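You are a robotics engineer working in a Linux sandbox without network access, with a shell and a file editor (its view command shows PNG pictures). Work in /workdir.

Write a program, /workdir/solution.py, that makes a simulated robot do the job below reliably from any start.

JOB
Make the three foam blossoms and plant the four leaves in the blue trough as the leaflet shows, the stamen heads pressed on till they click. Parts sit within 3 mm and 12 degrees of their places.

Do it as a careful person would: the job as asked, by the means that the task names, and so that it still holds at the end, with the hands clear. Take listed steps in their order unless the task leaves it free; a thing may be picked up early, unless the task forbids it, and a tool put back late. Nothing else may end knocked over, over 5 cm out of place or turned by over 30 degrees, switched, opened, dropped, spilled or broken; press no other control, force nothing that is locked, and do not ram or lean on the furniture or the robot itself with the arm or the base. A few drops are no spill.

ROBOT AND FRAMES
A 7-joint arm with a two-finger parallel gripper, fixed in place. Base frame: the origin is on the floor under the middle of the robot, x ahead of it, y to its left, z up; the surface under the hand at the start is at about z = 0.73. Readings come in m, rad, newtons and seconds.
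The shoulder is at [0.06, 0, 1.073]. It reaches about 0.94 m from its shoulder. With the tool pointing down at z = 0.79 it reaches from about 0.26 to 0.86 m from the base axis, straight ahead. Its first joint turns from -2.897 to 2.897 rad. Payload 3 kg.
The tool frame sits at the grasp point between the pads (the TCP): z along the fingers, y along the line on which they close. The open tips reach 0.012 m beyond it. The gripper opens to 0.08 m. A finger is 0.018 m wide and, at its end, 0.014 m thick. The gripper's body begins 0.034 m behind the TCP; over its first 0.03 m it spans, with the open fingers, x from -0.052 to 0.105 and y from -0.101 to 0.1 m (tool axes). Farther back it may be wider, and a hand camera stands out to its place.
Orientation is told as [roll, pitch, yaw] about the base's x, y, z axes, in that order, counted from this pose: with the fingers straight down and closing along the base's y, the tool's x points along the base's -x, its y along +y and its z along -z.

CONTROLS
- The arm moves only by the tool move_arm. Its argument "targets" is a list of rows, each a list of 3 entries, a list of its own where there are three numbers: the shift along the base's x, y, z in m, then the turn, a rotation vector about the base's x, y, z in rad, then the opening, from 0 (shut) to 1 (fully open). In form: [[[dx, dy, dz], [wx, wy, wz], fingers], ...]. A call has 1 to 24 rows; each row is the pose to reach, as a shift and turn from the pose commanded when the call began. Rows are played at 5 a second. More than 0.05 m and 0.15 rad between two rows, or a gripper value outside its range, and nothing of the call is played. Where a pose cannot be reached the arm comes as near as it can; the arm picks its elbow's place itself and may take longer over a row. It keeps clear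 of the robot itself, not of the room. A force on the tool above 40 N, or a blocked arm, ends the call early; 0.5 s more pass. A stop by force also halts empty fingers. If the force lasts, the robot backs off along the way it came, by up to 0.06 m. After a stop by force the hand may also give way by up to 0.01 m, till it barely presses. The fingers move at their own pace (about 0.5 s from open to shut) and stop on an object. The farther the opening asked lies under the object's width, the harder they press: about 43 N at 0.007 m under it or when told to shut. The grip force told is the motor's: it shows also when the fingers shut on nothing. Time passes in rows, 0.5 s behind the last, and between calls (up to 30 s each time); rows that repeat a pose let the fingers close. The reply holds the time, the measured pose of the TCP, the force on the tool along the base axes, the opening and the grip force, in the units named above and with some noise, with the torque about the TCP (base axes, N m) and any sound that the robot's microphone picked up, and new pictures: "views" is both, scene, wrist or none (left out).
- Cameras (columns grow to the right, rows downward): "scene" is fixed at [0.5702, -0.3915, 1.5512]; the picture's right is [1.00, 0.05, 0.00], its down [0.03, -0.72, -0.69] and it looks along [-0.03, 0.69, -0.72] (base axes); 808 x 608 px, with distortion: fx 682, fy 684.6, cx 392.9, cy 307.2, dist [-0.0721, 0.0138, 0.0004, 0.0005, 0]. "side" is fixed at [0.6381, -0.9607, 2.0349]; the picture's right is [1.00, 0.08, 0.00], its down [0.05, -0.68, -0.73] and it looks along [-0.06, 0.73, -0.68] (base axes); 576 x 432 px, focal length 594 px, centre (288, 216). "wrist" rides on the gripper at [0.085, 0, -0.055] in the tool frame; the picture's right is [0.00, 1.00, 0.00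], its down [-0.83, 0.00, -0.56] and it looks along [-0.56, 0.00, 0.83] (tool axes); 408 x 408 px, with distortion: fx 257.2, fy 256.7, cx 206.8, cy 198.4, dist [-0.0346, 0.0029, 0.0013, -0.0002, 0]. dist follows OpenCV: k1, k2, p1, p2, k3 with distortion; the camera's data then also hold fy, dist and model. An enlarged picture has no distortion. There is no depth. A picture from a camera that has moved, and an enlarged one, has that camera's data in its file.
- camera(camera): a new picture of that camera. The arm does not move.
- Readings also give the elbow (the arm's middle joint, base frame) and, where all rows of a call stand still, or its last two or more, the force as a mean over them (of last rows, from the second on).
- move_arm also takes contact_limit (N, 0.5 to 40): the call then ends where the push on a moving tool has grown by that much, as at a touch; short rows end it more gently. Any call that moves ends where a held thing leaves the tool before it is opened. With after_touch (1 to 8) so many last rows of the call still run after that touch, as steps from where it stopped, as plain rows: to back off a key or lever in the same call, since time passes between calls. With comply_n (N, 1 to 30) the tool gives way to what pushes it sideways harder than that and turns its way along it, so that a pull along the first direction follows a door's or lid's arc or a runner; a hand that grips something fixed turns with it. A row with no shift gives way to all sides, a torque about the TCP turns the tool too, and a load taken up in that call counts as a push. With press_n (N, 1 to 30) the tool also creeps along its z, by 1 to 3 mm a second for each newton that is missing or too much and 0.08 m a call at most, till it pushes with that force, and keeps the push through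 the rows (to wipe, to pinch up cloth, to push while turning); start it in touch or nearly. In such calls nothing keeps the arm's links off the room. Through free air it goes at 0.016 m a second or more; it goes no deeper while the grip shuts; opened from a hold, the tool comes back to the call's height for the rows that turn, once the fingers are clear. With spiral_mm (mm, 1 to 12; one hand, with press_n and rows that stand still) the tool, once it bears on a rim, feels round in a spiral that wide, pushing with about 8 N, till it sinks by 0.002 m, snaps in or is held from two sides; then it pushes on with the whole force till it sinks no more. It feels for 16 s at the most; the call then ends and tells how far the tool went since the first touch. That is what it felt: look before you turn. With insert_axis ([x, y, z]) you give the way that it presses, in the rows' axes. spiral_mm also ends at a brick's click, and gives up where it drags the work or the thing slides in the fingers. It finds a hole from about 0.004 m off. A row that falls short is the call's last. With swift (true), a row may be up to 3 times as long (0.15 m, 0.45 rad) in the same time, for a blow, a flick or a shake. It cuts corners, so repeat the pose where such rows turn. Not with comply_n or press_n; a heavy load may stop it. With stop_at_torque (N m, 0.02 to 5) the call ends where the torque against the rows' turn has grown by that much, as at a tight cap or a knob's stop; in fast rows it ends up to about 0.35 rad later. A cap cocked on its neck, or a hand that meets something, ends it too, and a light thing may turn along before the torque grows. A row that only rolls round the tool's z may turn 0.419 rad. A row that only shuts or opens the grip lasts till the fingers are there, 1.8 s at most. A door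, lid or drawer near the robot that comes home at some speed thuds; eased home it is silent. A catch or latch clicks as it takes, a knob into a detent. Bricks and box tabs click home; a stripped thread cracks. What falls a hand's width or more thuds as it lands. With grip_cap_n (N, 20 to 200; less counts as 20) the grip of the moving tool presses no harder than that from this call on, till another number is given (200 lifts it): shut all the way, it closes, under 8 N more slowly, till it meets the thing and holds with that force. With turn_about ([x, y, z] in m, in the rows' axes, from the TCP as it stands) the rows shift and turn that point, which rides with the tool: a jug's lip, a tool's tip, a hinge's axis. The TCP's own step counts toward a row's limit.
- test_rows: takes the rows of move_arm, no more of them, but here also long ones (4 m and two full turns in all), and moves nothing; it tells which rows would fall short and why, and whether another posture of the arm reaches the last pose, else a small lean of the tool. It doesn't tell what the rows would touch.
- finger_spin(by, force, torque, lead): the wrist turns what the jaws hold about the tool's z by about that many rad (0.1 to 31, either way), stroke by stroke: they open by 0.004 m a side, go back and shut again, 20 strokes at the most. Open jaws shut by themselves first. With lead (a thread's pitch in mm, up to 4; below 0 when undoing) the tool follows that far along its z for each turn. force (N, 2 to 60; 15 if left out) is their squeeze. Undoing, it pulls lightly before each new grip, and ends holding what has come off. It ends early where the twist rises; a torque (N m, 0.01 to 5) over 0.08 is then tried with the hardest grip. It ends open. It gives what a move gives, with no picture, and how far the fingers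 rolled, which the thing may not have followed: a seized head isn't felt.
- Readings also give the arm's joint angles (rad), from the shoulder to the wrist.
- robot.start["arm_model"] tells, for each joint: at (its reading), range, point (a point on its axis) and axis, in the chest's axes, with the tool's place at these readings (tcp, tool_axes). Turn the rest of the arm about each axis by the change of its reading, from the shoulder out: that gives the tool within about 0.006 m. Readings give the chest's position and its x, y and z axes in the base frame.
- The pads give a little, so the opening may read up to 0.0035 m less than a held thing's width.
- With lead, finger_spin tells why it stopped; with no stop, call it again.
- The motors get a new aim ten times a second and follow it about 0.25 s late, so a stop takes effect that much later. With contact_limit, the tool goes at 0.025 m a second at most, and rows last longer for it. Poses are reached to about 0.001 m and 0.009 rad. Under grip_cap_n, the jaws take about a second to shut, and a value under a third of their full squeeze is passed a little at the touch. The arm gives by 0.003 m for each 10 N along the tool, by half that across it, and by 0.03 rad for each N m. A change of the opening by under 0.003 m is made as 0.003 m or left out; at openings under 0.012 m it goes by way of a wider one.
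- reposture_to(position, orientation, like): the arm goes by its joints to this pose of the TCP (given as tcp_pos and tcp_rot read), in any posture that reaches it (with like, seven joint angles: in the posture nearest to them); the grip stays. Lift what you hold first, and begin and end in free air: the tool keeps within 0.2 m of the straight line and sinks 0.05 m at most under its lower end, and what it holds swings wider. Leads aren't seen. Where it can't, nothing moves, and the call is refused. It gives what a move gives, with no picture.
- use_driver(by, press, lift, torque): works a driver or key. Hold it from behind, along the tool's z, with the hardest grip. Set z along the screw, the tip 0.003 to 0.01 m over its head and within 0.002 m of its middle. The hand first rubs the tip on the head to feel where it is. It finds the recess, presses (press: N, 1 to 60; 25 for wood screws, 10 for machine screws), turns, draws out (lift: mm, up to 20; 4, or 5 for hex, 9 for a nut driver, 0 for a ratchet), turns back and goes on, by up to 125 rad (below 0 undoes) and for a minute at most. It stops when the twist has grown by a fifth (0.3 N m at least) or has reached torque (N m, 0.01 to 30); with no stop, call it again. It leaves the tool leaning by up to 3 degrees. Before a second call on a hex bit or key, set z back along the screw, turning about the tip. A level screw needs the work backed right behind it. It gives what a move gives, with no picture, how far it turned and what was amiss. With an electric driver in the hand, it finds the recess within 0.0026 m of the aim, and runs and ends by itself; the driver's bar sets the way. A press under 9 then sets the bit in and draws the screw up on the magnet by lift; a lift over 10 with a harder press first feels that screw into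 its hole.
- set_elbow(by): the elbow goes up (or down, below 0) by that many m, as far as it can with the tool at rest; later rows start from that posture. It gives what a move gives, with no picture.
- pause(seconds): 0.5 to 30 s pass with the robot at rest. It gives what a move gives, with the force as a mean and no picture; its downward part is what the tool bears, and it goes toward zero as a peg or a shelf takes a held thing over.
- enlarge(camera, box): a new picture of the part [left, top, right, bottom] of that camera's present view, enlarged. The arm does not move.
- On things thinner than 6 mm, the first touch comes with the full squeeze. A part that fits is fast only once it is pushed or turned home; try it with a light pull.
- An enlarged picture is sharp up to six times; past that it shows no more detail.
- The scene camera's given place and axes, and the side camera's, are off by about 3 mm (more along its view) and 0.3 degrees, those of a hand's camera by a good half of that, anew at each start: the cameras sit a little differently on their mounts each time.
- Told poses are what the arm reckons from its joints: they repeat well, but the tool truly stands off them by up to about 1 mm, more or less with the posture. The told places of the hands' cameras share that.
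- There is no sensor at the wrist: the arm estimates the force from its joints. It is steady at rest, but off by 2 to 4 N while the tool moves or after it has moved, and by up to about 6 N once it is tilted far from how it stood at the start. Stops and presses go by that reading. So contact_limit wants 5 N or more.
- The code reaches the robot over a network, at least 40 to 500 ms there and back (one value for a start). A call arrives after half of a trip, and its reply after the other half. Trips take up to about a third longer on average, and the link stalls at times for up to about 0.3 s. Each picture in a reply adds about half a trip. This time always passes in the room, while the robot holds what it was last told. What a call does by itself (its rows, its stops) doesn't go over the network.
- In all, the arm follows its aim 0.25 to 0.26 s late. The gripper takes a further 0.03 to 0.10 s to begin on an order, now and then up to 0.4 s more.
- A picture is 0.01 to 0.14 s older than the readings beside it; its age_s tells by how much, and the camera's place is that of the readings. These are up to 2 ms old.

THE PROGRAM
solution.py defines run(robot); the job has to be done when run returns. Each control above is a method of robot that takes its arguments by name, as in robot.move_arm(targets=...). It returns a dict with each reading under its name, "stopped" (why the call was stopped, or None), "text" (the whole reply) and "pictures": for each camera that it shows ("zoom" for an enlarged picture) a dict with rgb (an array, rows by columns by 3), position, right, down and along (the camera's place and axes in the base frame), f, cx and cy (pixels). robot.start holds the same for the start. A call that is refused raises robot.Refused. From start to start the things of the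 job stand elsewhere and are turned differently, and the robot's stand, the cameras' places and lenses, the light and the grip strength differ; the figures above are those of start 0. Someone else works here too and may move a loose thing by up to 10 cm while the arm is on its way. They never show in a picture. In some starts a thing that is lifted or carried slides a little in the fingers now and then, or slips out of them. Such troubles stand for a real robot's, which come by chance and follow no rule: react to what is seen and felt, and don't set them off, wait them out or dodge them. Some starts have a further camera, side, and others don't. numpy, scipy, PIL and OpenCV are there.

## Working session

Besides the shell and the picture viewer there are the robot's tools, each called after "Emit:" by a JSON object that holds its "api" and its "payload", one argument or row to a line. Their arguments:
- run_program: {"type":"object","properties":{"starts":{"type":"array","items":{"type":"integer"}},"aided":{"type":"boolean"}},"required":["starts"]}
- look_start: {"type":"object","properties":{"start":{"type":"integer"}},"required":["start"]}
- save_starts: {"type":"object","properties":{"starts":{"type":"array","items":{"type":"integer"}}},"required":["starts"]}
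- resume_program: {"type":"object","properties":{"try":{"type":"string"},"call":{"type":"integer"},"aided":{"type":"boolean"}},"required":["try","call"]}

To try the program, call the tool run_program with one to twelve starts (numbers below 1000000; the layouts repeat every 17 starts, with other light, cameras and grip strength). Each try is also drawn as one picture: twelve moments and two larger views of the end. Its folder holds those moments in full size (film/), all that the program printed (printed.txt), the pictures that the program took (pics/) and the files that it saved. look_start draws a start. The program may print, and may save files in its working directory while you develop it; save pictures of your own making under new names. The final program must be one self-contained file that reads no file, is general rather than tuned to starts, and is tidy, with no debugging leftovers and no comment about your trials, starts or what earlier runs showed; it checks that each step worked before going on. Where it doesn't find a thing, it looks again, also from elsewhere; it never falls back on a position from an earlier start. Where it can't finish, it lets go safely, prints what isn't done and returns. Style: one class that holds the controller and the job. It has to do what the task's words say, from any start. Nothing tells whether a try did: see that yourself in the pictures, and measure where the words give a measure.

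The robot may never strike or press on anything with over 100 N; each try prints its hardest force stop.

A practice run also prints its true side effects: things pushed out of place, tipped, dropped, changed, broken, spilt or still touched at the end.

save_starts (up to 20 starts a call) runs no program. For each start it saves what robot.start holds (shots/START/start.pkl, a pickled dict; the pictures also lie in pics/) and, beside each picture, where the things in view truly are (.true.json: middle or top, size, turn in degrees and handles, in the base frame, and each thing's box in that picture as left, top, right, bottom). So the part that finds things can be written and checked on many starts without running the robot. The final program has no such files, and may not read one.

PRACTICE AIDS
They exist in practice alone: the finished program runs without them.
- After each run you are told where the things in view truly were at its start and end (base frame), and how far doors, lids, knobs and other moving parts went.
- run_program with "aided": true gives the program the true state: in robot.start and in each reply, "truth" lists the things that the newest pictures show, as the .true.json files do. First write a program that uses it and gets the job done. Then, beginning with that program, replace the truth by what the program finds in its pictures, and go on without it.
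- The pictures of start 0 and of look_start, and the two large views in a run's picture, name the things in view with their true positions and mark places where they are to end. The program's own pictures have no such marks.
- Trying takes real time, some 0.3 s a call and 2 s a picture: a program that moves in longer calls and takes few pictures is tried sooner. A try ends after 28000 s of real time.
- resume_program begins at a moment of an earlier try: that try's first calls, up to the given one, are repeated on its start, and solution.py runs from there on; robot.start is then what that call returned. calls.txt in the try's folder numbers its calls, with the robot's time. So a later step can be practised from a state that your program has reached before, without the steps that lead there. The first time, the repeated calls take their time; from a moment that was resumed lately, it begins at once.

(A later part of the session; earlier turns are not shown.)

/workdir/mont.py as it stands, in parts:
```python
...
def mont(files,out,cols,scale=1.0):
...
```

View /workdir/runs/052_start87/film.png

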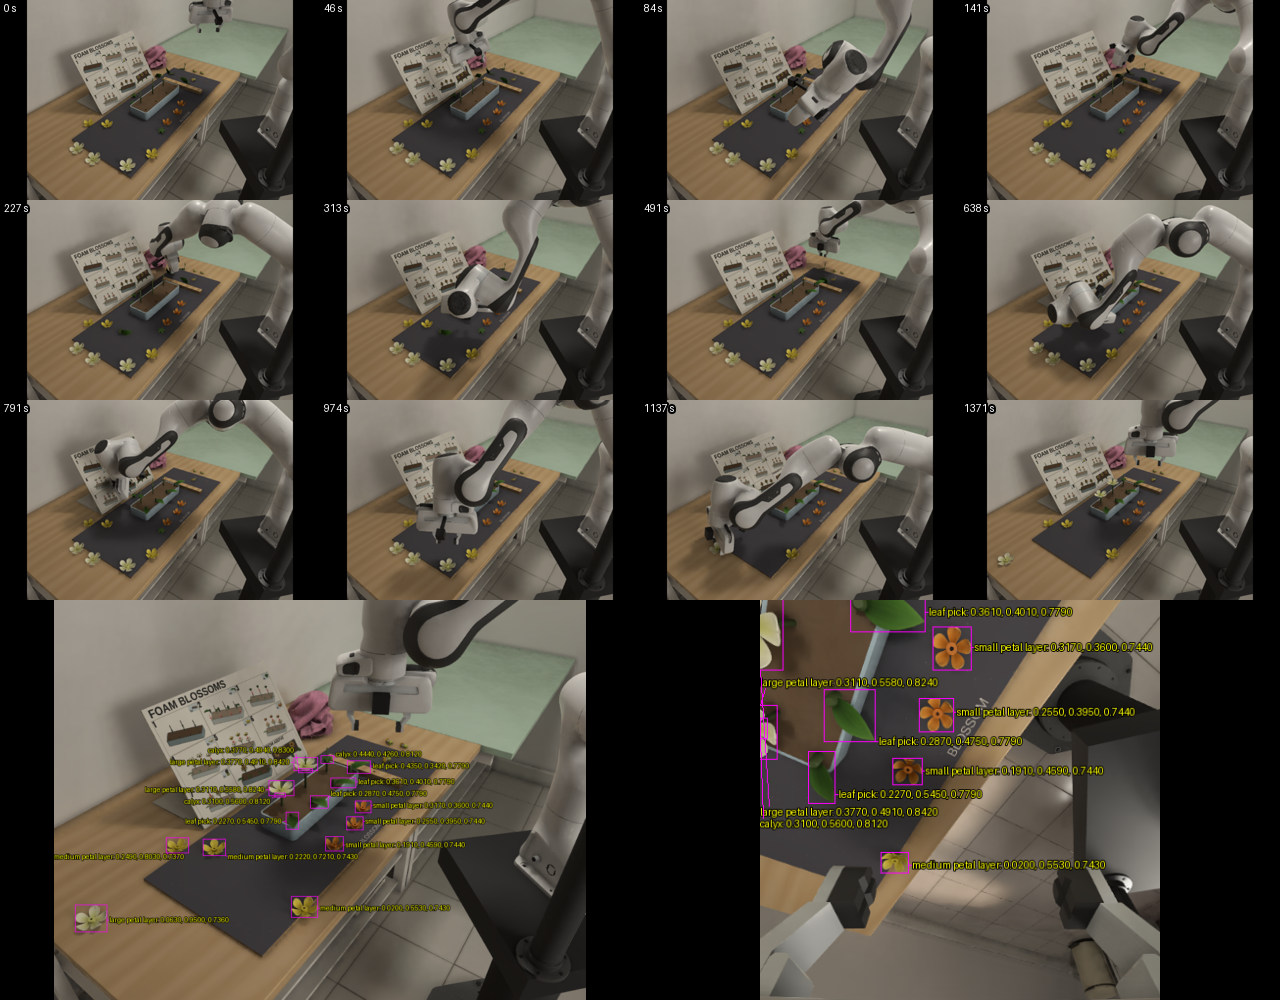

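```bash
cd /workdir && sed -n 250,300p runs/052_start87/log.txt | cut -c1-230; sed -n 880,918p runs/052_start87/calls.txt | cut -c1-200
```

```text
  lower True #879 t1097 tcp[ 0.2 18.7 79.6] ln8 w47.6 g2.0 F[2.5 1.6 0.1]
  slack [-0.  -0.3 -0.1] fit0.97
  SITS d0.8 a0.2/0.1 xyz[-0.9 20.5 59.4] yaw0.4 tilt0.2 fit0.84 n6 sq0.00 d121
== large petal layer of blossom 3 cpu154 real1351 #883 t1101 tcp[ -1.7  13.9 114. ] ln8 w69.5 g0.1 F[ 1.3  0.8 -1.7]
 look2 1.2s [-439.   72.  -38.] large[-439   73] ['d122', 'd123']
 plan 0.5s xyz[-438.6   70.9  -45.5] yaw57.9 tilt8.5 -> rest xyz[-310.8  -59.9  -38.8] yaw180.0 tilt0.0 c17.0 G [ 2.6 -9.3 18.5] th26 ln17 w59
  grip #908 t1139 tcp[-432.    68.   -25.4] ln17 w51.5 g0.0 F[ 2.4  0.6 -0.4]
  !! study_held the large petal layer is not in the fingers | #911 t1144 tcp[-431.9   68.1   19.7] ln17 w51.5 g0.1 F[2.3 0.8 0.6] fit0.82 n1 sq-0.00 d124
 look1 0.5s [-439.   72.  -40.] large[-546  123] medium[-311  150] ['d125']
  recovered #917 t1151 tcp[-439.3   31.7  137.7] ln35 w75.4 g0.1 F[ 1.3  0.8 -1.2]
== large petal layer of blossom 3 cpu157 real1382 #917 t1151 tcp[-439.3   31.7  137.7] ln35 w75.4 g0.1 F[ 1.3  0.8 -1.2]
  !! plan no way to take the large petal layer | #917 t1151 tcp[-439.3   31.7  137.7] ln35 w75.4 g0.1 F[ 1.3  0.8 -1.2] xyz[-547.7  121.8  -46. ] yaw42.2 tilt0.0
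  recovered #918 t1154 tcp[-439.4   31.8  167.8] ln34 w75.4 g0.1 F[ 2.8  0.3 -1.1]
== large petal layer of blossom 3 cpu157 real1383 #918 t1154 tcp[-439.4   31.8  167.8] ln34 w75.4 g0.1 F[ 2.8  0.3 -1.1]
 look2 1.2s [-546.  123.  -40.] large[-546  124] ['d126', 'd127']
  !! plan no way to take the large petal layer | #926 t1162 tcp[-517.2   70.3    9.3] ln55 w75.4 g0.0 F[ 3.3 -0.   1.3] xyz[-547.7  122.5  -46.7] yaw42.5 tilt0.3
  recovered #927 t1165 tcp[-516.5   70.4   39.7] ln55 w75.4 g0.0 F[ 3.6 -0.1  0. ]
== large petal layer of blossom 3 cpu158 real1390 #927 t1165 tcp[-516.5   70.4   39.7] ln55 w75.4 g0.0 F[ 3.6 -0.1  0. ]
 look2 1.0s [-546.  124.  -40.] large[-547  124] ['d128', 'd129']
  !! plan no way to take the large petal layer | #935 t1172 tcp[-516.7   70.4    7.7] ln55 w75.4 g0.1 F[3.4 1.1 0.5] xyz[-547.8  122.5  -47. ] yaw42.5 tilt0.2
  recovered #936 t1175 tcp[-516.4   70.4   38. ] ln55 w75.4 g0.0 F[ 3.  -0.7 -1. ]
 look1 0.2s [-80.  -1.   0.] small[ -20 -134] small[-109 -135] head?[21 21] ['d130']
 look1 0.2s [80. -0.  0.] small[  50 -116] small[ -20 -134] head[298 -54] ['d131']
== large petal layer of blossom 3 cpu161 real1402 #943 t1183 tcp[ 44.1 -19.8 177.4] ln35 w75.4 g0.1 F[-0.1 -0.1 -1.9]
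 look2 1.1s [-547.  124.  -41.] large[-547  124] ['d132', 'd133']
  !! plan no way to take the large petal layer | #950 t1191 tcp[-516.8   70.5    8.2] ln55 w75.4 g0.0 F[4.7 1.1 1.5] xyz[-547.8  122.5  -46.9] yaw42.5 tilt0.1
  recovered #951 t1194 tcp[-516.4   70.6   37.6] ln55 w75.4 g0.0 F[ 3.6  0.8 -0.9]
== large petal layer of blossom 3 cpu162 real1410 #951 t1194 tcp[-516.4   70.6   37.6] ln55 w75.4 g0.0 F[ 3.6  0.8 -0.9]
 look2 1.1s [-547.  124.  -41.] large[-546  124] ['d134', 'd135']
  !! plan no way to take the large petal layer | #957 t1198 tcp[-517.    70.4    8.2] ln55 w75.4 g0.0 F[ 2.7  0.8 -0.4] xyz[-547.7  122.4  -46.8] yaw42.4 tilt0.2
  recovered #958 t1200 tcp[-516.6   70.4   37.9] ln55 w75.4 g0.0 F[3.1 0.6 0.7]
== large petal layer of blossom 3 cpu163 real1415 #958 t1200 tcp[-516.6   70.4   37.9] ln55 w75.4 g0.0 F[3.1 0.6 0.7]
 look2 1.1s [-546.  124.  -40.] large[-547  124] ['d136', 'd137']
  !! plan no way to take the large petal layer | #964 t1204 tcp[-516.    70.3    8.4] ln55 w75.4 g0.0 F[2.2 0.2 1.5] xyz[-547.8  122.4  -46.8] yaw42.5 tilt0.3
  recovered #965 t1207 tcp[-516.2   70.4   37.8] ln55 w75.4 g0.1 F[2.4 0.3 0.4]
== large petal layer of blossom 3 cpu165 real1420 #965 t1207 tcp[-516.2   70.4   37.8] ln55 w75.4 g0.1 F[2.4 0.3 0.4]
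 look2 1.1s [-547.  124.  -40.] large[-547  123] ['d138', 'd139']
  !! plan no way to take the large petal layer | #971 t1211 tcp[-516.9   70.8    8.6] ln55 w75.4 g0.0 F[ 4.2 -0.3  0.6] xyz[-547.8  122.2  -46.9] yaw42.5 tilt0.3
  recovered #972 t1214 tcp[-517.1   70.5   38.6] ln55 w75.4 g0.0 F[ 3.2 -0.4 -0.4]
 look1 1.6s [-80.  -1.   0.] small[ -20 -134] small[-109 -135] head?[ 44 -32] head?[20 28] ['d140']
 look1 0.9s [80. -0.  0.] small[  50 -116] small[ -20 -134] head[298 -54] head?[-19  30] ['d141']
== large petal layer of blossom 3 cpu169 real1433 #979 t1224 tcp[ 44.1 -20.5 177.5] ln34 w75.4 g0.1 F[ 0.4  1.1 -1.6]
 look2 1.1s [-547.  123.  -41.] large[-546  124] ['d142', 'd143']
  !! plan no way to take the large petal layer | #986 t1232 tcp[-516.6   70.5    7.8] ln55 w75.4 g0.0 F[ 3.9  1.6 -0.6] xyz[-547.5  122.4  -46.8] yaw42.5 tilt0.3
  recovered #987 t1235 tcp[-516.3   70.3   37.8] ln55 w75.4 g0.1 F[ 3.2 -0.2 -0.7]
== large petal layer of blossom 3 cpu171 real1440 #987 t1235 tcp[-516.3   70.3   37.8] ln55 w75.4 g0.1 F[ 3.2 -0.2 -0.7]
 look2 1.1s [-546.  124.  -41.] large[-546  123] ['d144', 'd145']
  !! plan no way to take the large petal layer | #993 t1239 tcp[-515.9   70.8    7.8] ln55 w75.4 g0.1 F[ 2.  -0.8  1.8] xyz[-547.6  122.3  -47. ] yaw42.5 tilt0.2
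  recovered #994 t1242 tcp[-516.3   70.2   37.8] ln55 w75.4 g0.1 F[ 2.5 -1.7 -0.7]
== large petal layer of blossom 3 cpu172 real1445 #994 t1242 tcp[-516.3   70.2   37.8] ln55 w75.4 g0.1 F[ 2.5 -1.7 -0.7]
 look2 0.9s [-546.  123.  -41.] large[-547  124] ['d146', 'd147']
880 1099.2 s move_arm
881 1101.0 s move_arm
882 1101.2 s enlarge
883 1101.3 s enlarge
884 1102.9 s reposture_to
885 1105.3 s reposture_to
886 1106.9 s reposture_to
887 1108.6 s reposture_to
888 1109.4 s move_arm
889 1109.5 s enlarge
890 1110.7 s reposture_to
891 1112.7 s reposture_to
892 1114.7 s reposture_to
893 1116.7 s reposture_to
894 1118.7 s reposture_to
895 1120.5 s reposture_to
896 1122.0 s move_arm
897 1122.3 s enlarge
898 1125.9 s move_arm
899 1127.0 s reposture_to
900 1128.7 s reposture_to
901 1130.4 s reposture_to
902 1132.1 s reposture_to
903 1133.1 s reposture_to
904 1134.1 s move_arm
905 1134.2 s enlarge
906 1135.8 s move_arm
907 1137.4 s move_arm
908 1139.4 s move_arm
909 1141.0 s move_arm
910 1142.2 s move_arm
911 1143.8 s move_arm
912 1145.2 s move_arm
913 1147.1 s move_arm
914 1148.8 s reposture_to
915 1150.4 s reposture_to
916 1151.2 s move_arm
917 1151.3 s enlarge
918 1153.5 s move_arm
```

```bash
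cd /workdir && cat src/j_grasp.py
```

```text
# ---------------------------------------------------------------- ways to hold the parts (mm and degrees)

PAD, SIGHT_TO_PADS, SIDE_ON = box_corners(FINGER[0])[:, ::2], unit([-85, 0, 63]), 50


def pinches(sides, leans, pasts, lows):
    """Tool poses in a part's frame that close across its axis, each with the camera on either hand: coming from a
    side, leaning so far off the axis, the pads reaching so far past the axis and so low along it."""
    side, lean, past, low = [a.ravel() for a in np.meshgrid(sides, leans, pasts, lows)]
    tools, rounds = np.tile(np.eye(4), (2, len(side), 1, 1))
    tools[:, :3, :3] = Rotation.from_rotvec(np.outer(np.radians(lean), [0, 1, 0])).as_matrix() @ POINTING_DOWN[:3, :3]
    tools[:, :3:2, 3] = np.column_stack([-past, low]) * MM - (tools[:, :3:2, :3:2] @ PAD.T).min(2)
    rounds[:, :3, :3] = Rotation.from_rotvec(np.outer(np.radians(side), UP)).as_matrix()
    return np.concatenate([rounds @ tools, rounds @ tools @ spin(180)])


def grasp_set(tools, cost, width, grip, spread):
    """Grasps of a place that wide, with the opening that holds it and the one with which the hand comes and goes."""
    return [Record(tools=tools, cost=cost + np.zeros(len(tools)), width=width * MM, grip=grip * MM, spread=spread * MM,
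                   askew=np.eye(4))]


def shank_grasps(span, width, grip, spread, lows):
    """Grasps of a round shank between two heights; the more of it lies on the pads, the better."""
    tools = pinches(0, range(0, 181, 10), (2.2, 3.4, 4.8, 8), lows)
    axis = carried(inverse(tools), np.outer(np.arange(*span, 0.5) * MM, UP))
    axis[..., 1] = 7 * MM
    covered = (np.clip(-box_gap(axis, FINGER[0]) / (4 * MM), 0, 1) ** 2).sum(1) / 2
    tools, cost = tools[covered > 0.7], 5 / (0.7 + covered[covered > 0.7])
    return [grasp_set(spin(side) @ tools, cost, width, grip, spread)[0] for side in range(0, 360, 10)]


def stalk_grasps():
    """Grasps of the leaf's shank with which the fingers keep off the blade even as they sink into the foam."""
    grasps = joined(shank_grasps((0, 17), 12, 0, 21, (-17, -14, -11, -9.6, -8.4, -7.2, -5, -3, 1, 3, 6)))
    points = mesh([blade("leaf")], 1).points
    root = points[np.abs(points[:, 0] - 7.5 * MM) < 2.6 * MM]
    gaps = [points_gap(tools, 6.3 * MM, 0.012, root) for tools in np.array_split(grasps.tools, 50)]
    return [chosen(grasps, np.concatenate(gaps) > 0)]


def sight_angle(tools):
    """How far the camera looks off the axis of a stamen head that is gripped so; it must see it from the side
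    to tell how it leans."""
    return np.degrees(np.arccos(np.abs(tools[..., 2, :3] @ SIGHT_TO_PADS)))


def brush_grasps(least):
    """Grasps of the stamen head's brush with which the camera looks at least so far off its axis."""
    grasps = joined(shank_grasps((11, 23), 17, 0, 25, (0, 3, 6, 9, 11)))
    aside = sight_angle(grasps.tools)
    return rated(grasps, np.where(aside > least, (np.maximum(0, 60 - aside) / 25) ** 2, np.inf))


def blade_grasps():
    """Grasps of the leaf by the faces of its blade, from all round."""
    tools = [pose(np.array([radius, 0, height]) * MM) @ turn([0, -np.radians(slope), 0]) @ spin(side)
             @ turn([np.pi / 2, 0, 0]) @ pose(UP * (past * MM - PAD_TIP)) @ spin(flip)
             for radius, height, slope in ((17, 19, 23), (27, 22.5, 16), (37, 24.5, 8)) for side in range(0, 360, 10)
             for past in (-2, 2) for flip in (0, 180)]
    return grasp_set(np.array(tools), 1, 1.5, 0, 16)


def rough_grasps(points, T):
    """Pinches at any slant with a part's widest points on the pads: good enough to move it where there is room."""
    turns = np.array([spin(yaw) @ POINTING_DOWN @ turn([roll, pitch, 0]) for yaw in range(0, 360, 10)
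                      for roll in np.linspace(-0.36, 0.36, 7) for pitch in np.linspace(-0.75, 0.75, 11)])
    tools = inverse(pose(axes=T[:3, :3])) @ turns
    local = points @ tools[:, :3, :3]
    ends = [np.average(local, 1, np.exp(side * local[..., 1:2] / (0.4 * MM)) * np.ones(3)) for side in (-1, 1)]
    span, middle = np.abs(ends[1] - ends[0]) / MM, (ends[0] + ends[1]) / 2
    skew, grasps = np.hypot(span[:, 0], span[:, 2]) / span[:, 1], []
    for aside in (-6, -3, 0, 3, 6):
        for past in (1.5, 2.5, 4, 6):
            margin = np.minimum(PAD_HALF / MM - abs(aside) - span[:, 0] / 2, past - span[:, 2] / 2)
            good = (margin > 0) & (skew < 0.5)
            placed = tools[good]
            placed[:, :3, 3] = np.einsum("nij,nj->ni", placed[:, :3, :3],
                                         middle[good] + [aside * MM, 0, past * MM - PAD_TIP])
            width = span[good, 1] + 0.8
            grasps += grasp_set(placed, 4 * skew[good] + 3 / (1 + margin[good]), width, 0.86 * width, width + 6)
    return joined(grasps)


def slanted(grasps, rolls, yaws):
    """The grasps with the pads set askew and the fingers opened just enough: the part comes into line as they close."""
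    pivot, skewed = pose(UP * 0.008), []
    for roll, yaw in [(roll, yaw) for roll in rolls for yaw in yaws]:
        width = grasps.width + 0.016 * np.hypot(roll, yaw) ** 1.3 * np.where(grasps.width < 3 * MM, 1.8, 1)
        askew = pivot @ turn([roll, 0, yaw]) @ inverse(pivot)
        skewed.append(Record(tools=grasps.tools @ askew, askew=askew, grip=grasps.grip, width=width,
                             spread=width + 6 * MM, cost=grasps.cost + 1 + 3 * np.hypot(roll, yaw)))
    return joined(skewed)


def makeshift_grasps(part):
    """Sets of grasps, each less sure than the last, for a part that is hard to get at."""
    if part.kind == "head":
        yield brush_grasps(20)
    if part.kind != "leaf":
        yield rough_grasps(MODELS[part.kind].hull, part.pose)
        return
    yield slanted(GRASPS["leaf"], (-0.4, 0, 0.4), (-0.4, 0, 0.4))
    yield slanted(joined(blade_grasps()), np.linspace(-0.5, 0.5, 11), np.linspace(-0.8, 0.8, 9))
    points = mesh([blade("leaf")], 1).points
    yield joined([rough_grasps(spread_out(points[np.abs(points[:, 0] - radius * MM) < 4 * MM], 40), part.pose)
                  for radius in (17, 23, 29, 36)])


def rim_grasps(side, low, width, grip, aside=0.0):
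    """Grasps of a layer by its rim: upright, and, for one that lies on its face, from its back."""
    grasps = []
    for lean, height in [(lean, low - lean / 12) for lean in (0, 9, 18, 27)] + [(180, -5), (168, -7), (156, -8)]:
        past = (PAD_HALF * abs(np.cos(np.radians(lean))) + 0.006 * np.sin(np.radians(lean))) / MM
        tools = np.concatenate([pinches(np.arange(5) * 72 + side + half, lean, past + sign * aside, height + up)
                                for half, sign in ((0, -1), (180, 1)) for up in (0, 1.5)])
        for roll in (0, -9, 9):
            cost = ((min(lean, 180 - lean) / 22) ** 2 + abs(roll) / 8
                    + 0.1 * (tools[:, 2, 3] - tools[:, 2, 3].min()) / MM)
            grasps += grasp_set(tools @ pose(UP * 0.005) @ turn([np.radians(roll), 0, 0]) @ pose(UP * -0.005), cost,
                                width, grip, 1.05 * width + 10)
    return grasps


def joined(grasps):
    shapes = dict(tools=(4, 4), askew=(4, 4), cost=(), width=(), grip=(), spread=())
    return Record(**{name: np.concatenate([np.resize(vars(each)[name], (len(each.tools), *shape)) for each in grasps])
                     for name, shape in shapes.items()})


def chosen(grasps, index):
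    return Record(**{name: values[index] for name, values in vars(grasps).items()})


def rated(grasps, cost):
    """The grasps with a further cost, less those for which it is endless."""
    return chosen(Record(**{**vars(grasps), "cost": grasps.cost + cost}), np.isfinite(cost))


def clear_of(kind, grasps):
    """Those grasps with which the fingers keep off the rest of the part as they come and as they close."""
    points, gaps = spread_out(MODELS[kind].points, 200), [[]]
    for first in range(0, len(grasps.cost), 500):
        some = chosen(grasps, slice(first, first + 500))
        closed = np.maximum(some.width + 2 * MM, 5.5 * MM)
        gaps.append(np.min([points_gap(some.tools @ pose(UP * -back), narrow, some.spread, points)
                            for back, narrow in ((0, closed), (0.012, some.spread), (0.024, some.spread))], 0))
    gap = np.concatenate(gaps)
    return rated(grasps, np.where(gap > 0, np.maximum(0, 1 - gap / MM), np.inf))


GRASPS = dict(
    calyx=joined(rim_grasps(0, 3.2, 32.6, 30.1, 1)), large=joined(rim_grasps(90, 4, 56.5, 47)),
    medium=joined(rim_grasps(90, 6, 47, 39)), small=joined(rim_grasps(90, 7, 38.3, 33.2)),
    leaf=clear_of("leaf", joined(stalk_grasps() + blade_grasps())),
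    head=brush_grasps(SIDE_ON))


# Poses with the open fingers on either side of a planted leaf's blade.
FORKS = clear_of("leaf", joined(grasp_set(pinches(0, range(-15, 76, 15), -18, 15), 0, 27.2, 38, 38)))
FORK_PLAY = np.degrees((38 - 27.2) / 2 / 27)


def pinch_point(kind, seat):
    """The point of a part, seated so in the fingers, about which it may swivel."""
    if kind == "leaf":
        return inverse(seat)[:3, 3]
    points = MODELS[kind].hull
    return np.mean([np.average(points, 0, np.exp(side * apply(seat, points)[:, 1] / MM)) for side in (-1, 1)], 0)


def without_holes(view, trough):
    """The view with the trough's holes blanked out, as their rims would pass for the end of a leaf's pin."""
    depth = view.depth.copy()
    for hole in HOLES:
        rim = apply(trough, [np.r_[hole, 0] * MM + 6.5 * MM * bearing(degrees) for degrees in range(0, 360, 30)])
        if in_picture(view, pixels(view, rim)).any():
            cv2.fillConvexPoly(depth, pixels(view, rim).astype(np.int32), 0)
    return Record(**{**vars(view), "depth": depth})


def held_fit(kind, seat, view, squash, measured):
    """Fits a part in the fingers, which may have slid down or swivelled from its seat there. The picture tells little
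    of its distance, so that is left to the seat of a head or calyx, and to the measured seat of a leaf."""
    leaf, axes, pivot = kind == "leaf", view.tool[:3, :3], pinch_point(kind, seat)
    pinch = dict(twist=6, pivot=pivot, axis=axes[:, 1], squash=squash, squash_doubt=0.1 * squash + 1e-5)
    ways = dict(leaf=dict(shift=2), calyx=dict(shift=(0.1, 1, 1), axes=axes),
                head=dict(shift=(1.2, 1.2, 0.15), reaches=FINE_REACHES)).get(kind, dict(shift=(1.2, 1.2, 0.8)))
    best, good = Record(fit=-1), dict(leaf=0.86, calyx=0.86, head=0.7).get(kind, 0.78)
    if leaf and measured:
        fit = refine(MODELS[kind], view.tool @ seat, [view], shift=(0.4, 1, 0.4), axes=axes, tilt=2, **pinch)
        best = Record(pose=fit.pose, fit=fit.fit + 0.03, seat=inverse(view.tool) @ fit.pose)
    for drop, tip in [(drop, tip) for drop in (0, 3, 6, 10, -3) for tip in (0, -0.15, 0.15, -0.3, 0.3, -0.47, 0.47)]:
        if best.fit > good:
            break
        guess = nudged(view.tool @ seat, np.r_[-UP * drop * MM, axes[:, 1] * tip], pivot)
        fit = Record(pose=guess)
        for _ in range(1 + leaf):
            fit = refine(MODELS[kind], fit.pose, [view], tilt=6, **pinch, **ways)
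        if fit.fit > best.fit + (0.01 if leaf else 0.05):
            best = Record(pose=fit.pose, fit=fit.fit, seat=inverse(view.tool) @ (fit.pose if leaf else guess))
    return best


def lean_cost(arm, tools):
    """A first, quick rating of the tool's poses: upright is best; out of reach or in the table won't do."""
    cost, index = np.full(len(tools), np.inf), np.flatnonzero((tools[:, 2, 2] < 0) & within_reach(arm, tools))
    ends = carried(tools[index], np.array([(-PAD_HALF, 0, PAD_TIP), (PAD_HALF, 0, PAD_TIP), (0.1, 0, -0.05)]))
    index = index[room_gap(ends).min(1) > 0]
    cost[index] = (np.degrees(np.arccos(np.minimum(-tools[index, 2, 2], 1))) / 60) ** 2
    return cost


def backed_off(tools, share=1.0):
    """The poses drawn back along the fingers: twice as far if these lie low, as a leaf's blade may rest on them."""
    out = np.array(tools)
    out[..., :3, 3] -= out[..., :3, 2] * share * APPROACH * (1 + (out[..., 2:3, 2] > -0.5))
    return out


def swung(T, point, degrees):
    """T turned about the upright through the point."""
    return pose(point) @ spin(degrees) @ pose(-point) @ T


def between_pads(tools, spread, points):
    """Whether the fingers would catch one of the points as they close, at each pose."""
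    local = (points - tools[:, None, :3, 3]) @ tools[:, :3, :3]
    return np.any((np.abs(local[..., 1]) < spread[:, None] / 2) & (box_gap(local * [1, 0, 1], FINGER[0]) < MM), 1)


def crowding_cost(tools, spread, fixed, loose):
    """Rates the room that the open hand has at the poses, and on its way out along the fingers."""
    cost = np.zeros(len(tools))
    for share, wanted in ((0, 0.5), (0.17, 2.5), (0.5, 4), (1, 6)):
        left = np.flatnonzero(np.isfinite(cost))
        for index in np.array_split(left, len(left) // 2000 + 1):
            out = backed_off(tools[index], share)
            gap, brush = hand_gap(out, spread[index], fixed) / MM, nearby_gap(out, spread[index], loose) / MM
            cost[index] += np.where((gap > 0.3) & (brush > -5),
                                    np.maximum(0, 1 - gap / wanted) + np.maximum(0, 1 - brush / 3) ** 2, np.inf)
    return cost


# ---------------------------------------------------------------- where the parts go

APPROACH, HOVER, HEAD_HEIGHT = 35 * MM, 9 * MM, 24.7 * MM
LANE = boxes((-150, 150, 50, 160, -60, 100))[0]
# Where to try for a hole or a pin, one after another: along the camera's sight and across it.
TRIES = np.array([(0, 0), (1, 0), (-1.1, 0), (0.3, 1.1), (0.3, -1.1), (2.1, 0), (-2.1, 0)]) * MM
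# The share of the tolerances that a part may use when it is put in, and before it is worth taking out again.
AT_FIRST, AT_LAST = 0.75, 0.96
SEATS = dict(calyx=0, large=11.9, medium=18.5, small=25.3, head=32.5)
# How high over its seat a part may be let go (mm), the best first.
RELEASES = dict(leaf=(0,), calyx=(1.5, 4, 7), large=(3, 6, 9), medium=(3, 6, 9), small=(3, 6, 8), head=(1.6,))
# How a part may be laid down, and what that costs. A layer let go on its edge drops on its back.
RESTS = dict(leaf=[(turn([side * np.radians(tilt), 0, 0]) @ spin(side * roll), cost) for side in (-1, 1)
                   for tilt, roll, cost in ((90, 20, 0), (90, 5, 2), (110, 10, 3), (130, 10, 4), (65, 15, 3))],
             head=[(turn([0, 1.48, 0]) @ spin(roll), 0) for roll in range(0, 360, 20)],
             **dict.fromkeys(LAYERS, [(np.eye(4), 0)] + [(turn([0, tilt, 0]) @ spin(roll), 2 + 2 * tilt)
                                                         for tilt in (0.9, 1.25, 1.5) for roll in range(0, 72, 18)]))


def make_slots():
    """The places of all parts, in the leaflet's order. The left leaf is the last, as its hole is the best stand."""
    slots = [Record(kind="leaf", name=f"leaf {k + 1}", mouth=0.0, below=None,
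                    pose=pose(np.r_[HOLES[k], 0] * MM) @ spin(LEAF_HEADINGS[k])) for k in (3, 2, 1, 0)]
    for kind in SEATS:
        for k, (x, y, z) in enumerate(STEMS):
            slots.append(Record(kind=kind, name=f"{NAMES[kind]} of blossom {k + 1}", mouth=(z + PIN_LENGTH) * MM,
                                pose=pose(np.array([x, y, z + SEATS[kind]]) * MM) @ spin(LAYER_HEADINGS.get(kind, 0)),
                                below=slots[-len(STEMS)] if kind != "calyx" else None))
    return slots


def anywhere(part):
    """A slot that stands for any free place on the mat."""
    return Record(kind=part.kind, name=None, pose=part.pose, below=None)


def make_target(T, cost, role, mouth):
    """A pose in which to let a part go, the way out from there, and how far along it the part comes to the mouth."""
    return Record(pose=T, cost=cost, role=role, rise=max(0.0, mouth - T[2, 3]), way=UP if role == "rest" else T[:3, 2])


def is_at(kind, T, place, share):
    """Whether a part keeps within that share of the tolerances. A stamen head may still be waiting to be pressed on,
    which may turn the layers under it by a few degrees more."""
    return (distance(T, place) < (3 * share + (kind == "head")) * MM
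            and np.hypot(*tilt_and_twist(kind, T, place)) < (12 - 3.3 * (kind in LAYERS)) * share)


def home_targets(slot, trough):
    mouth = slot.mouth + (LEAF_PIN if slot.kind == "leaf" else 0)
    return [make_target(shifted(trough @ slot.pose, UP * height * MM) @ spin(yaw), 0.4 * k, "home", mouth)
            for k, height in enumerate(RELEASES[slot.kind]) for yaw in range(0, 360, max(20, SYMMETRY[slot.kind]))]


def stand_targets(trough):
    """A leaf stuck into a hole, if need be leaning; best turned so that it can be taken again from above."""
    targets, above = [], pinches(180, 0, 3.6, 6)
    for place in (pose(np.r_[hole, 0] * MM) @ spin(yaw) for hole in HOLES for yaw in range(0, 360, 20)):
        cramped = hand_gap(place @ above, 0.021, STEM_POINTS).max() < 3 * MM
        targets += [make_target(trough @ place @ turn(bearing(side * 110 + 90) * np.radians(tilt)),
                                2 + 3 * cramped + (tilt / 10) ** 2, "stand", LEAF_PIN)
                    for tilt, side in [(0, 1)] + [(tilt, side) for tilt in (5, 9, 12, 16) for side in (-1, 1)]]
    return targets


def pairings(targets, grasps, pairs):
    """For numbered pairs of a target and a grasp: the tool's poses, and how far a leaf must stay out of a stand
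    for the pads to clear the soil."""
    target, grasp = np.divmod(pairs, len(grasps.cost))
    tools = targets.poses[target] @ grasps.tools[grasp]
    lowest = tools[:, 2, 3] + PAD_TIP * tools[:, 2, 2] - np.abs(tools[:, 2, :2]) @ [PAD_HALF, 0.017]
    lifts = np.maximum(0.5 * MM, MM - lowest) * targets.stands[target]
    tools[:, :3, 3] += lifts[:, None] * targets.poses[target, :3, 2]
    return tools, lifts


def rest_targets(part, spots):
    """The part laid down at the spots, in a handy way or else as it lies now."""
    targets = []
    for rest, cost in RESTS[part.kind] + [(pose(axes=part.pose[:3, :3]), 6)]:
        points = apply(rest, MODELS[part.kind].hull)
        resting = shifted(rest, -np.r_[points[:, :2].mean(0), points[:, 2].min()])
        targets += [make_target(pose(spot + UP * drop * MM) @ spin(yaw) @ resting,
                                15 + cost + 0.3 * k + drop / 2, "rest", -1)
                    for k, spot in enumerate(spots) for yaw in range(0, 360, 60) for drop in (1.2, 5)]
    return targets
```

```bash
cd /workdir && ls runs/052_start87/pics | tail -130 | head -20; ls runs/052_start87/film | head -20; cat mont.py
```

```text
729_zoom.json
729_zoom.png
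730_zoom.json
730_zoom.png
735_zoom.json
735_zoom.png
736_zoom.json
736_zoom.png
742_zoom.json
742_zoom.png
753_zoom.json
753_zoom.png
758_zoom.json
758_zoom.png
759_zoom.json
759_zoom.png
765_zoom.json
765_zoom.png
768_zoom.json
768_zoom.png
00_0s.png
01_46s.png
02_84s.png
03_141s.png
04_227s.png
05_313s.png
06_491s.png
07_638s.png
08_791s.png
09_974s.png
10_1137s.png
11_1371s.png
import sys, cv2, numpy as np
def mont(files,out,cols,scale=1.0):
    ims=[cv2.imread(f) if isinstance(f,str) else f for f in files]
    ims=[cv2.resize(i,None,fx=scale,fy=scale,interpolation=cv2.INTER_AREA if scale<1 else cv2.INTER_CUBIC) for i in ims]
    h=max(i.shape[0] for i in ims); w=max(i.shape[1] for i in ims)
    rows=(len(ims)+cols-1)//cols
    M=np.zeros((rows*h,cols*w,3),np.uint8)
    for k,i in enumerate(ims):
        M[k//cols*h:k//cols*h+i.shape[0],k%cols*w:k%cols*w+i.shape[1]]=i
    cv2.imwrite(out,M)
if __name__=='__main__':
    mont(sys.argv[4:],sys.argv[1],int(sys.argv[2]),float(sys.argv[3]))
```

```bash
cd /workdir/runs/052_start87 && python3 ../../mont.py ../../v/a.png 3 0.8 d122.jpg d123.jpg pics/905_zoom.png d125.jpg d126.jpg d127.jpg; grep -n "large" log.txt | head -20 | cut -c1-200
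```

```text
2:survey {'calyx': 3, 'leaf': 3, 'large': 3, 'medium': 3, 'head': 3, 'small': 3} clues 1
215:== large petal layer of blossom 1 cpu138 real1215 #770 t966 tcp[115.9  33.5  92.9] ln17 w44.6 g0.1 F[1.8 1.2 1.1]
216: look2 1.1s [-390. -147.  -33.] large[-390 -147] ['d104', 'd105']
236:== large petal layer of blossom 1 cpu142 real1285 #832 t1037 tcp[-58.2  44.9  92. ] ln40 w69.7 g0.1 F[3.  0.7 2.2]
237: look2 3.5s [-94.  21.  48.] large[-95  22] head[-50 -38] head?[21 21] ['d113', 'd114']
240:== large petal layer of blossom 2 cpu147 real1298 #842 t1048 tcp[-73.8  32.9 105.2] ln17 w69.7 g0.1 F[ 0.3  0.6 -0.9]
241: look2 1.1s [-438.  -19.  -37.] large[-439   72] large[-437  -21] ['d116', 'd117']
253:== large petal layer of blossom 3 cpu154 real1351 #883 t1101 tcp[ -1.7  13.9 114. ] ln8 w69.5 g0.1 F[ 1.3  0.8 -1.7]
254: look2 1.2s [-439.   72.  -38.] large[-439   73] ['d122', 'd123']
257:  !! study_held the large petal layer is not in the fingers | #911 t1144 tcp[-431.9   68.1   19.7] ln17 w51.5 g0.1 F[2.3 0.8 0.6] fit0.82 n1 sq-0.00 d124
258: look1 0.5s [-439.   72.  -40.] large[-546  123] medium[-311  150] ['d125']
260:== large petal layer of blossom 3 cpu157 real1382 #917 t1151 tcp[-439.3   31.7  137.7] ln35 w75.4 g0.1 F[ 1.3  0.8 -1.2]
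261:  !! plan no way to take the large petal layer | #917 t1151 tcp[-439.3   31.7  137.7] ln35 w75.4 g0.1 F[ 1.3  0.8 -1.2] xyz[-547.7  121.8  -46. ] yaw42.2 tilt0.0
263:== large petal layer of blossom 3 cpu157 real1383 #918 t1154 tcp[-439.4   31.8  167.8] ln34 w75.4 g0.1 F[ 2.8  0.3 -1.1]
264: look2 1.2s [-546.  123.  -40.] large[-546  124] ['d126', 'd127']
265:  !! plan no way to take the large petal layer | #926 t1162 tcp[-517.2   70.3    9.3] ln55 w75.4 g0.0 F[ 3.3 -0.   1.3] xyz[-547.7  122.5  -46.7] yaw42.5 tilt0.3
267:== large petal layer of blossom 3 cpu158 real1390 #927 t1165 tcp[-516.5   70.4   39.7] ln55 w75.4 g0.0 F[ 3.6 -0.1  0. ]
268: look2 1.0s [-546.  124.  -40.] large[-547  124] ['d128', 'd129']
269:  !! plan no way to take the large petal layer | #935 t1172 tcp[-516.7   70.4    7.7] ln55 w75.4 g0.1 F[3.4 1.1 0.5] xyz[-547.8  122.5  -47. ] yaw42.5 tilt0.2
273:== large petal layer of blossom 3 cpu161 real1402 #943 t1183 tcp[ 44.1 -19.8 177.4] ln35 w75.4 g0.1 F[-0.1 -0.1 -1.9][ WARN:0@0.010] global loadsave.cpp:275 findDecoder imread_('pics/905_zoom.png'): can't open/read file: check file path/integrity
Traceback (most recent call last):
  File "/workdir/runs/052_start87/../../mont.py", line 12, in <module>
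    mont(sys.argv[4:],sys.argv[1],int(sys.argv[2]),float(sys.argv[3]))
    ~~~~^^^^^^^^^^^^^^^^^^^^^^^^^^^^^^^^^^^^^^^^^^^^^^^^^^^^^^^^^^^^^^
  File "/workdir/runs/052_start87/../../mont.py", line 4, in mont
    ims=[cv2.resize(i,None,fx=scale,fy=scale,interpolation=cv2.INTER_AREA if scale<1 else cv2.INTER_CUBIC) for i in ims]
         ~~~~~~~~~~^^^^^^^^^^^^^^^^^^^^^^^^^^^^^^^^^^^^^^^^^^^^^^^^^^^^^^^^^^^^^^^^^^^^^^^^^^^^^^^^^^^^^^^
cv2.error: OpenCV(4.12.0) /io/opencv/modules/imgproc/src/resize.cpp:4208: error: (-215:Assertion failed) !ssize.empty() in function 'resize'
```

View /workdir/v/a.png

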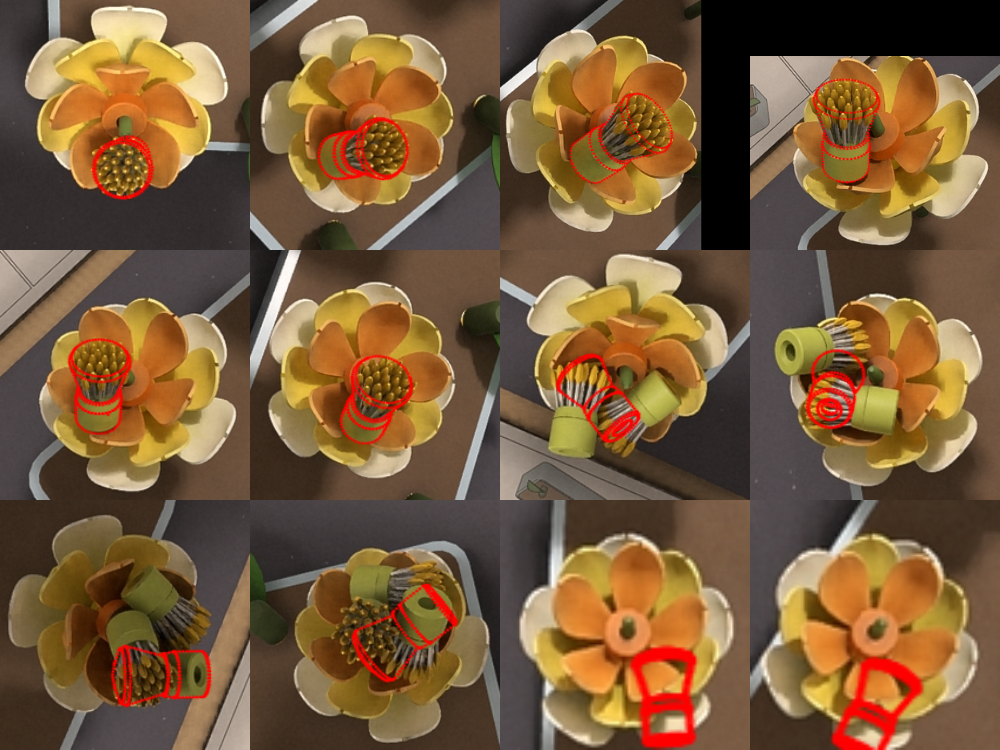

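```bash
cd /workdir/runs/052_start87 && ls pics | grep png | awk -F_ '$1>=885 && $1<=925' ; sed -n 903,909p calls.txt
```

```text
888_zoom.png
889_zoom.png
892_zoom.png
895_zoom.png
898_zoom.png
899_zoom.png
904_zoom.png
907_zoom.png
913_zoom.png
925_zoom.png
903 1133.1 s reposture_to
904 1134.1 s move_arm
905 1134.2 s enlarge
906 1135.8 s move_arm
907 1137.4 s move_arm
908 1139.4 s move_arm
909 1141.0 s move_arm
```

```bash
cd /workdir/runs/052_start87 && python3 - <<'P'
import json,glob,numpy as np
fs=sorted(glob.glob('pics/*_zoom.json'),key=lambda f:int(f.split('/')[1].split('_')[0]))
en=[l.split()[0] for l in open('calls.txt') if 'enlarge' in l]
print(len(fs),len(en))
for f,n in zip(fs,en):
    if 880<int(n)<930: print(f,n)
P
```

```text
259 259
pics/940_zoom.json 882
pics/941_zoom.json 883
pics/947_zoom.json 889
pics/955_zoom.json 897
pics/963_zoom.json 905
pics/976_zoom.json 917
pics/980_zoom.json 921
pics/985_zoom.json 926
```

```bash
cd /workdir/runs/052_start87 && python3 - <<'P'
import sys,cv2; sys.path.insert(0,'/workdir')
from mont import mont
ims=[cv2.resize(cv2.imread(f),(420,420)) for f in ['d122.jpg','d123.jpg','pics/963_zoom.png','d125.jpg','d126.jpg']]+[cv2.resize(cv2.imread('film/10_1137s.png'),(560,420))[:, :420]]
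mont(ims,'/workdir/v/a.png',3)
P
```

```text
(no output)
```

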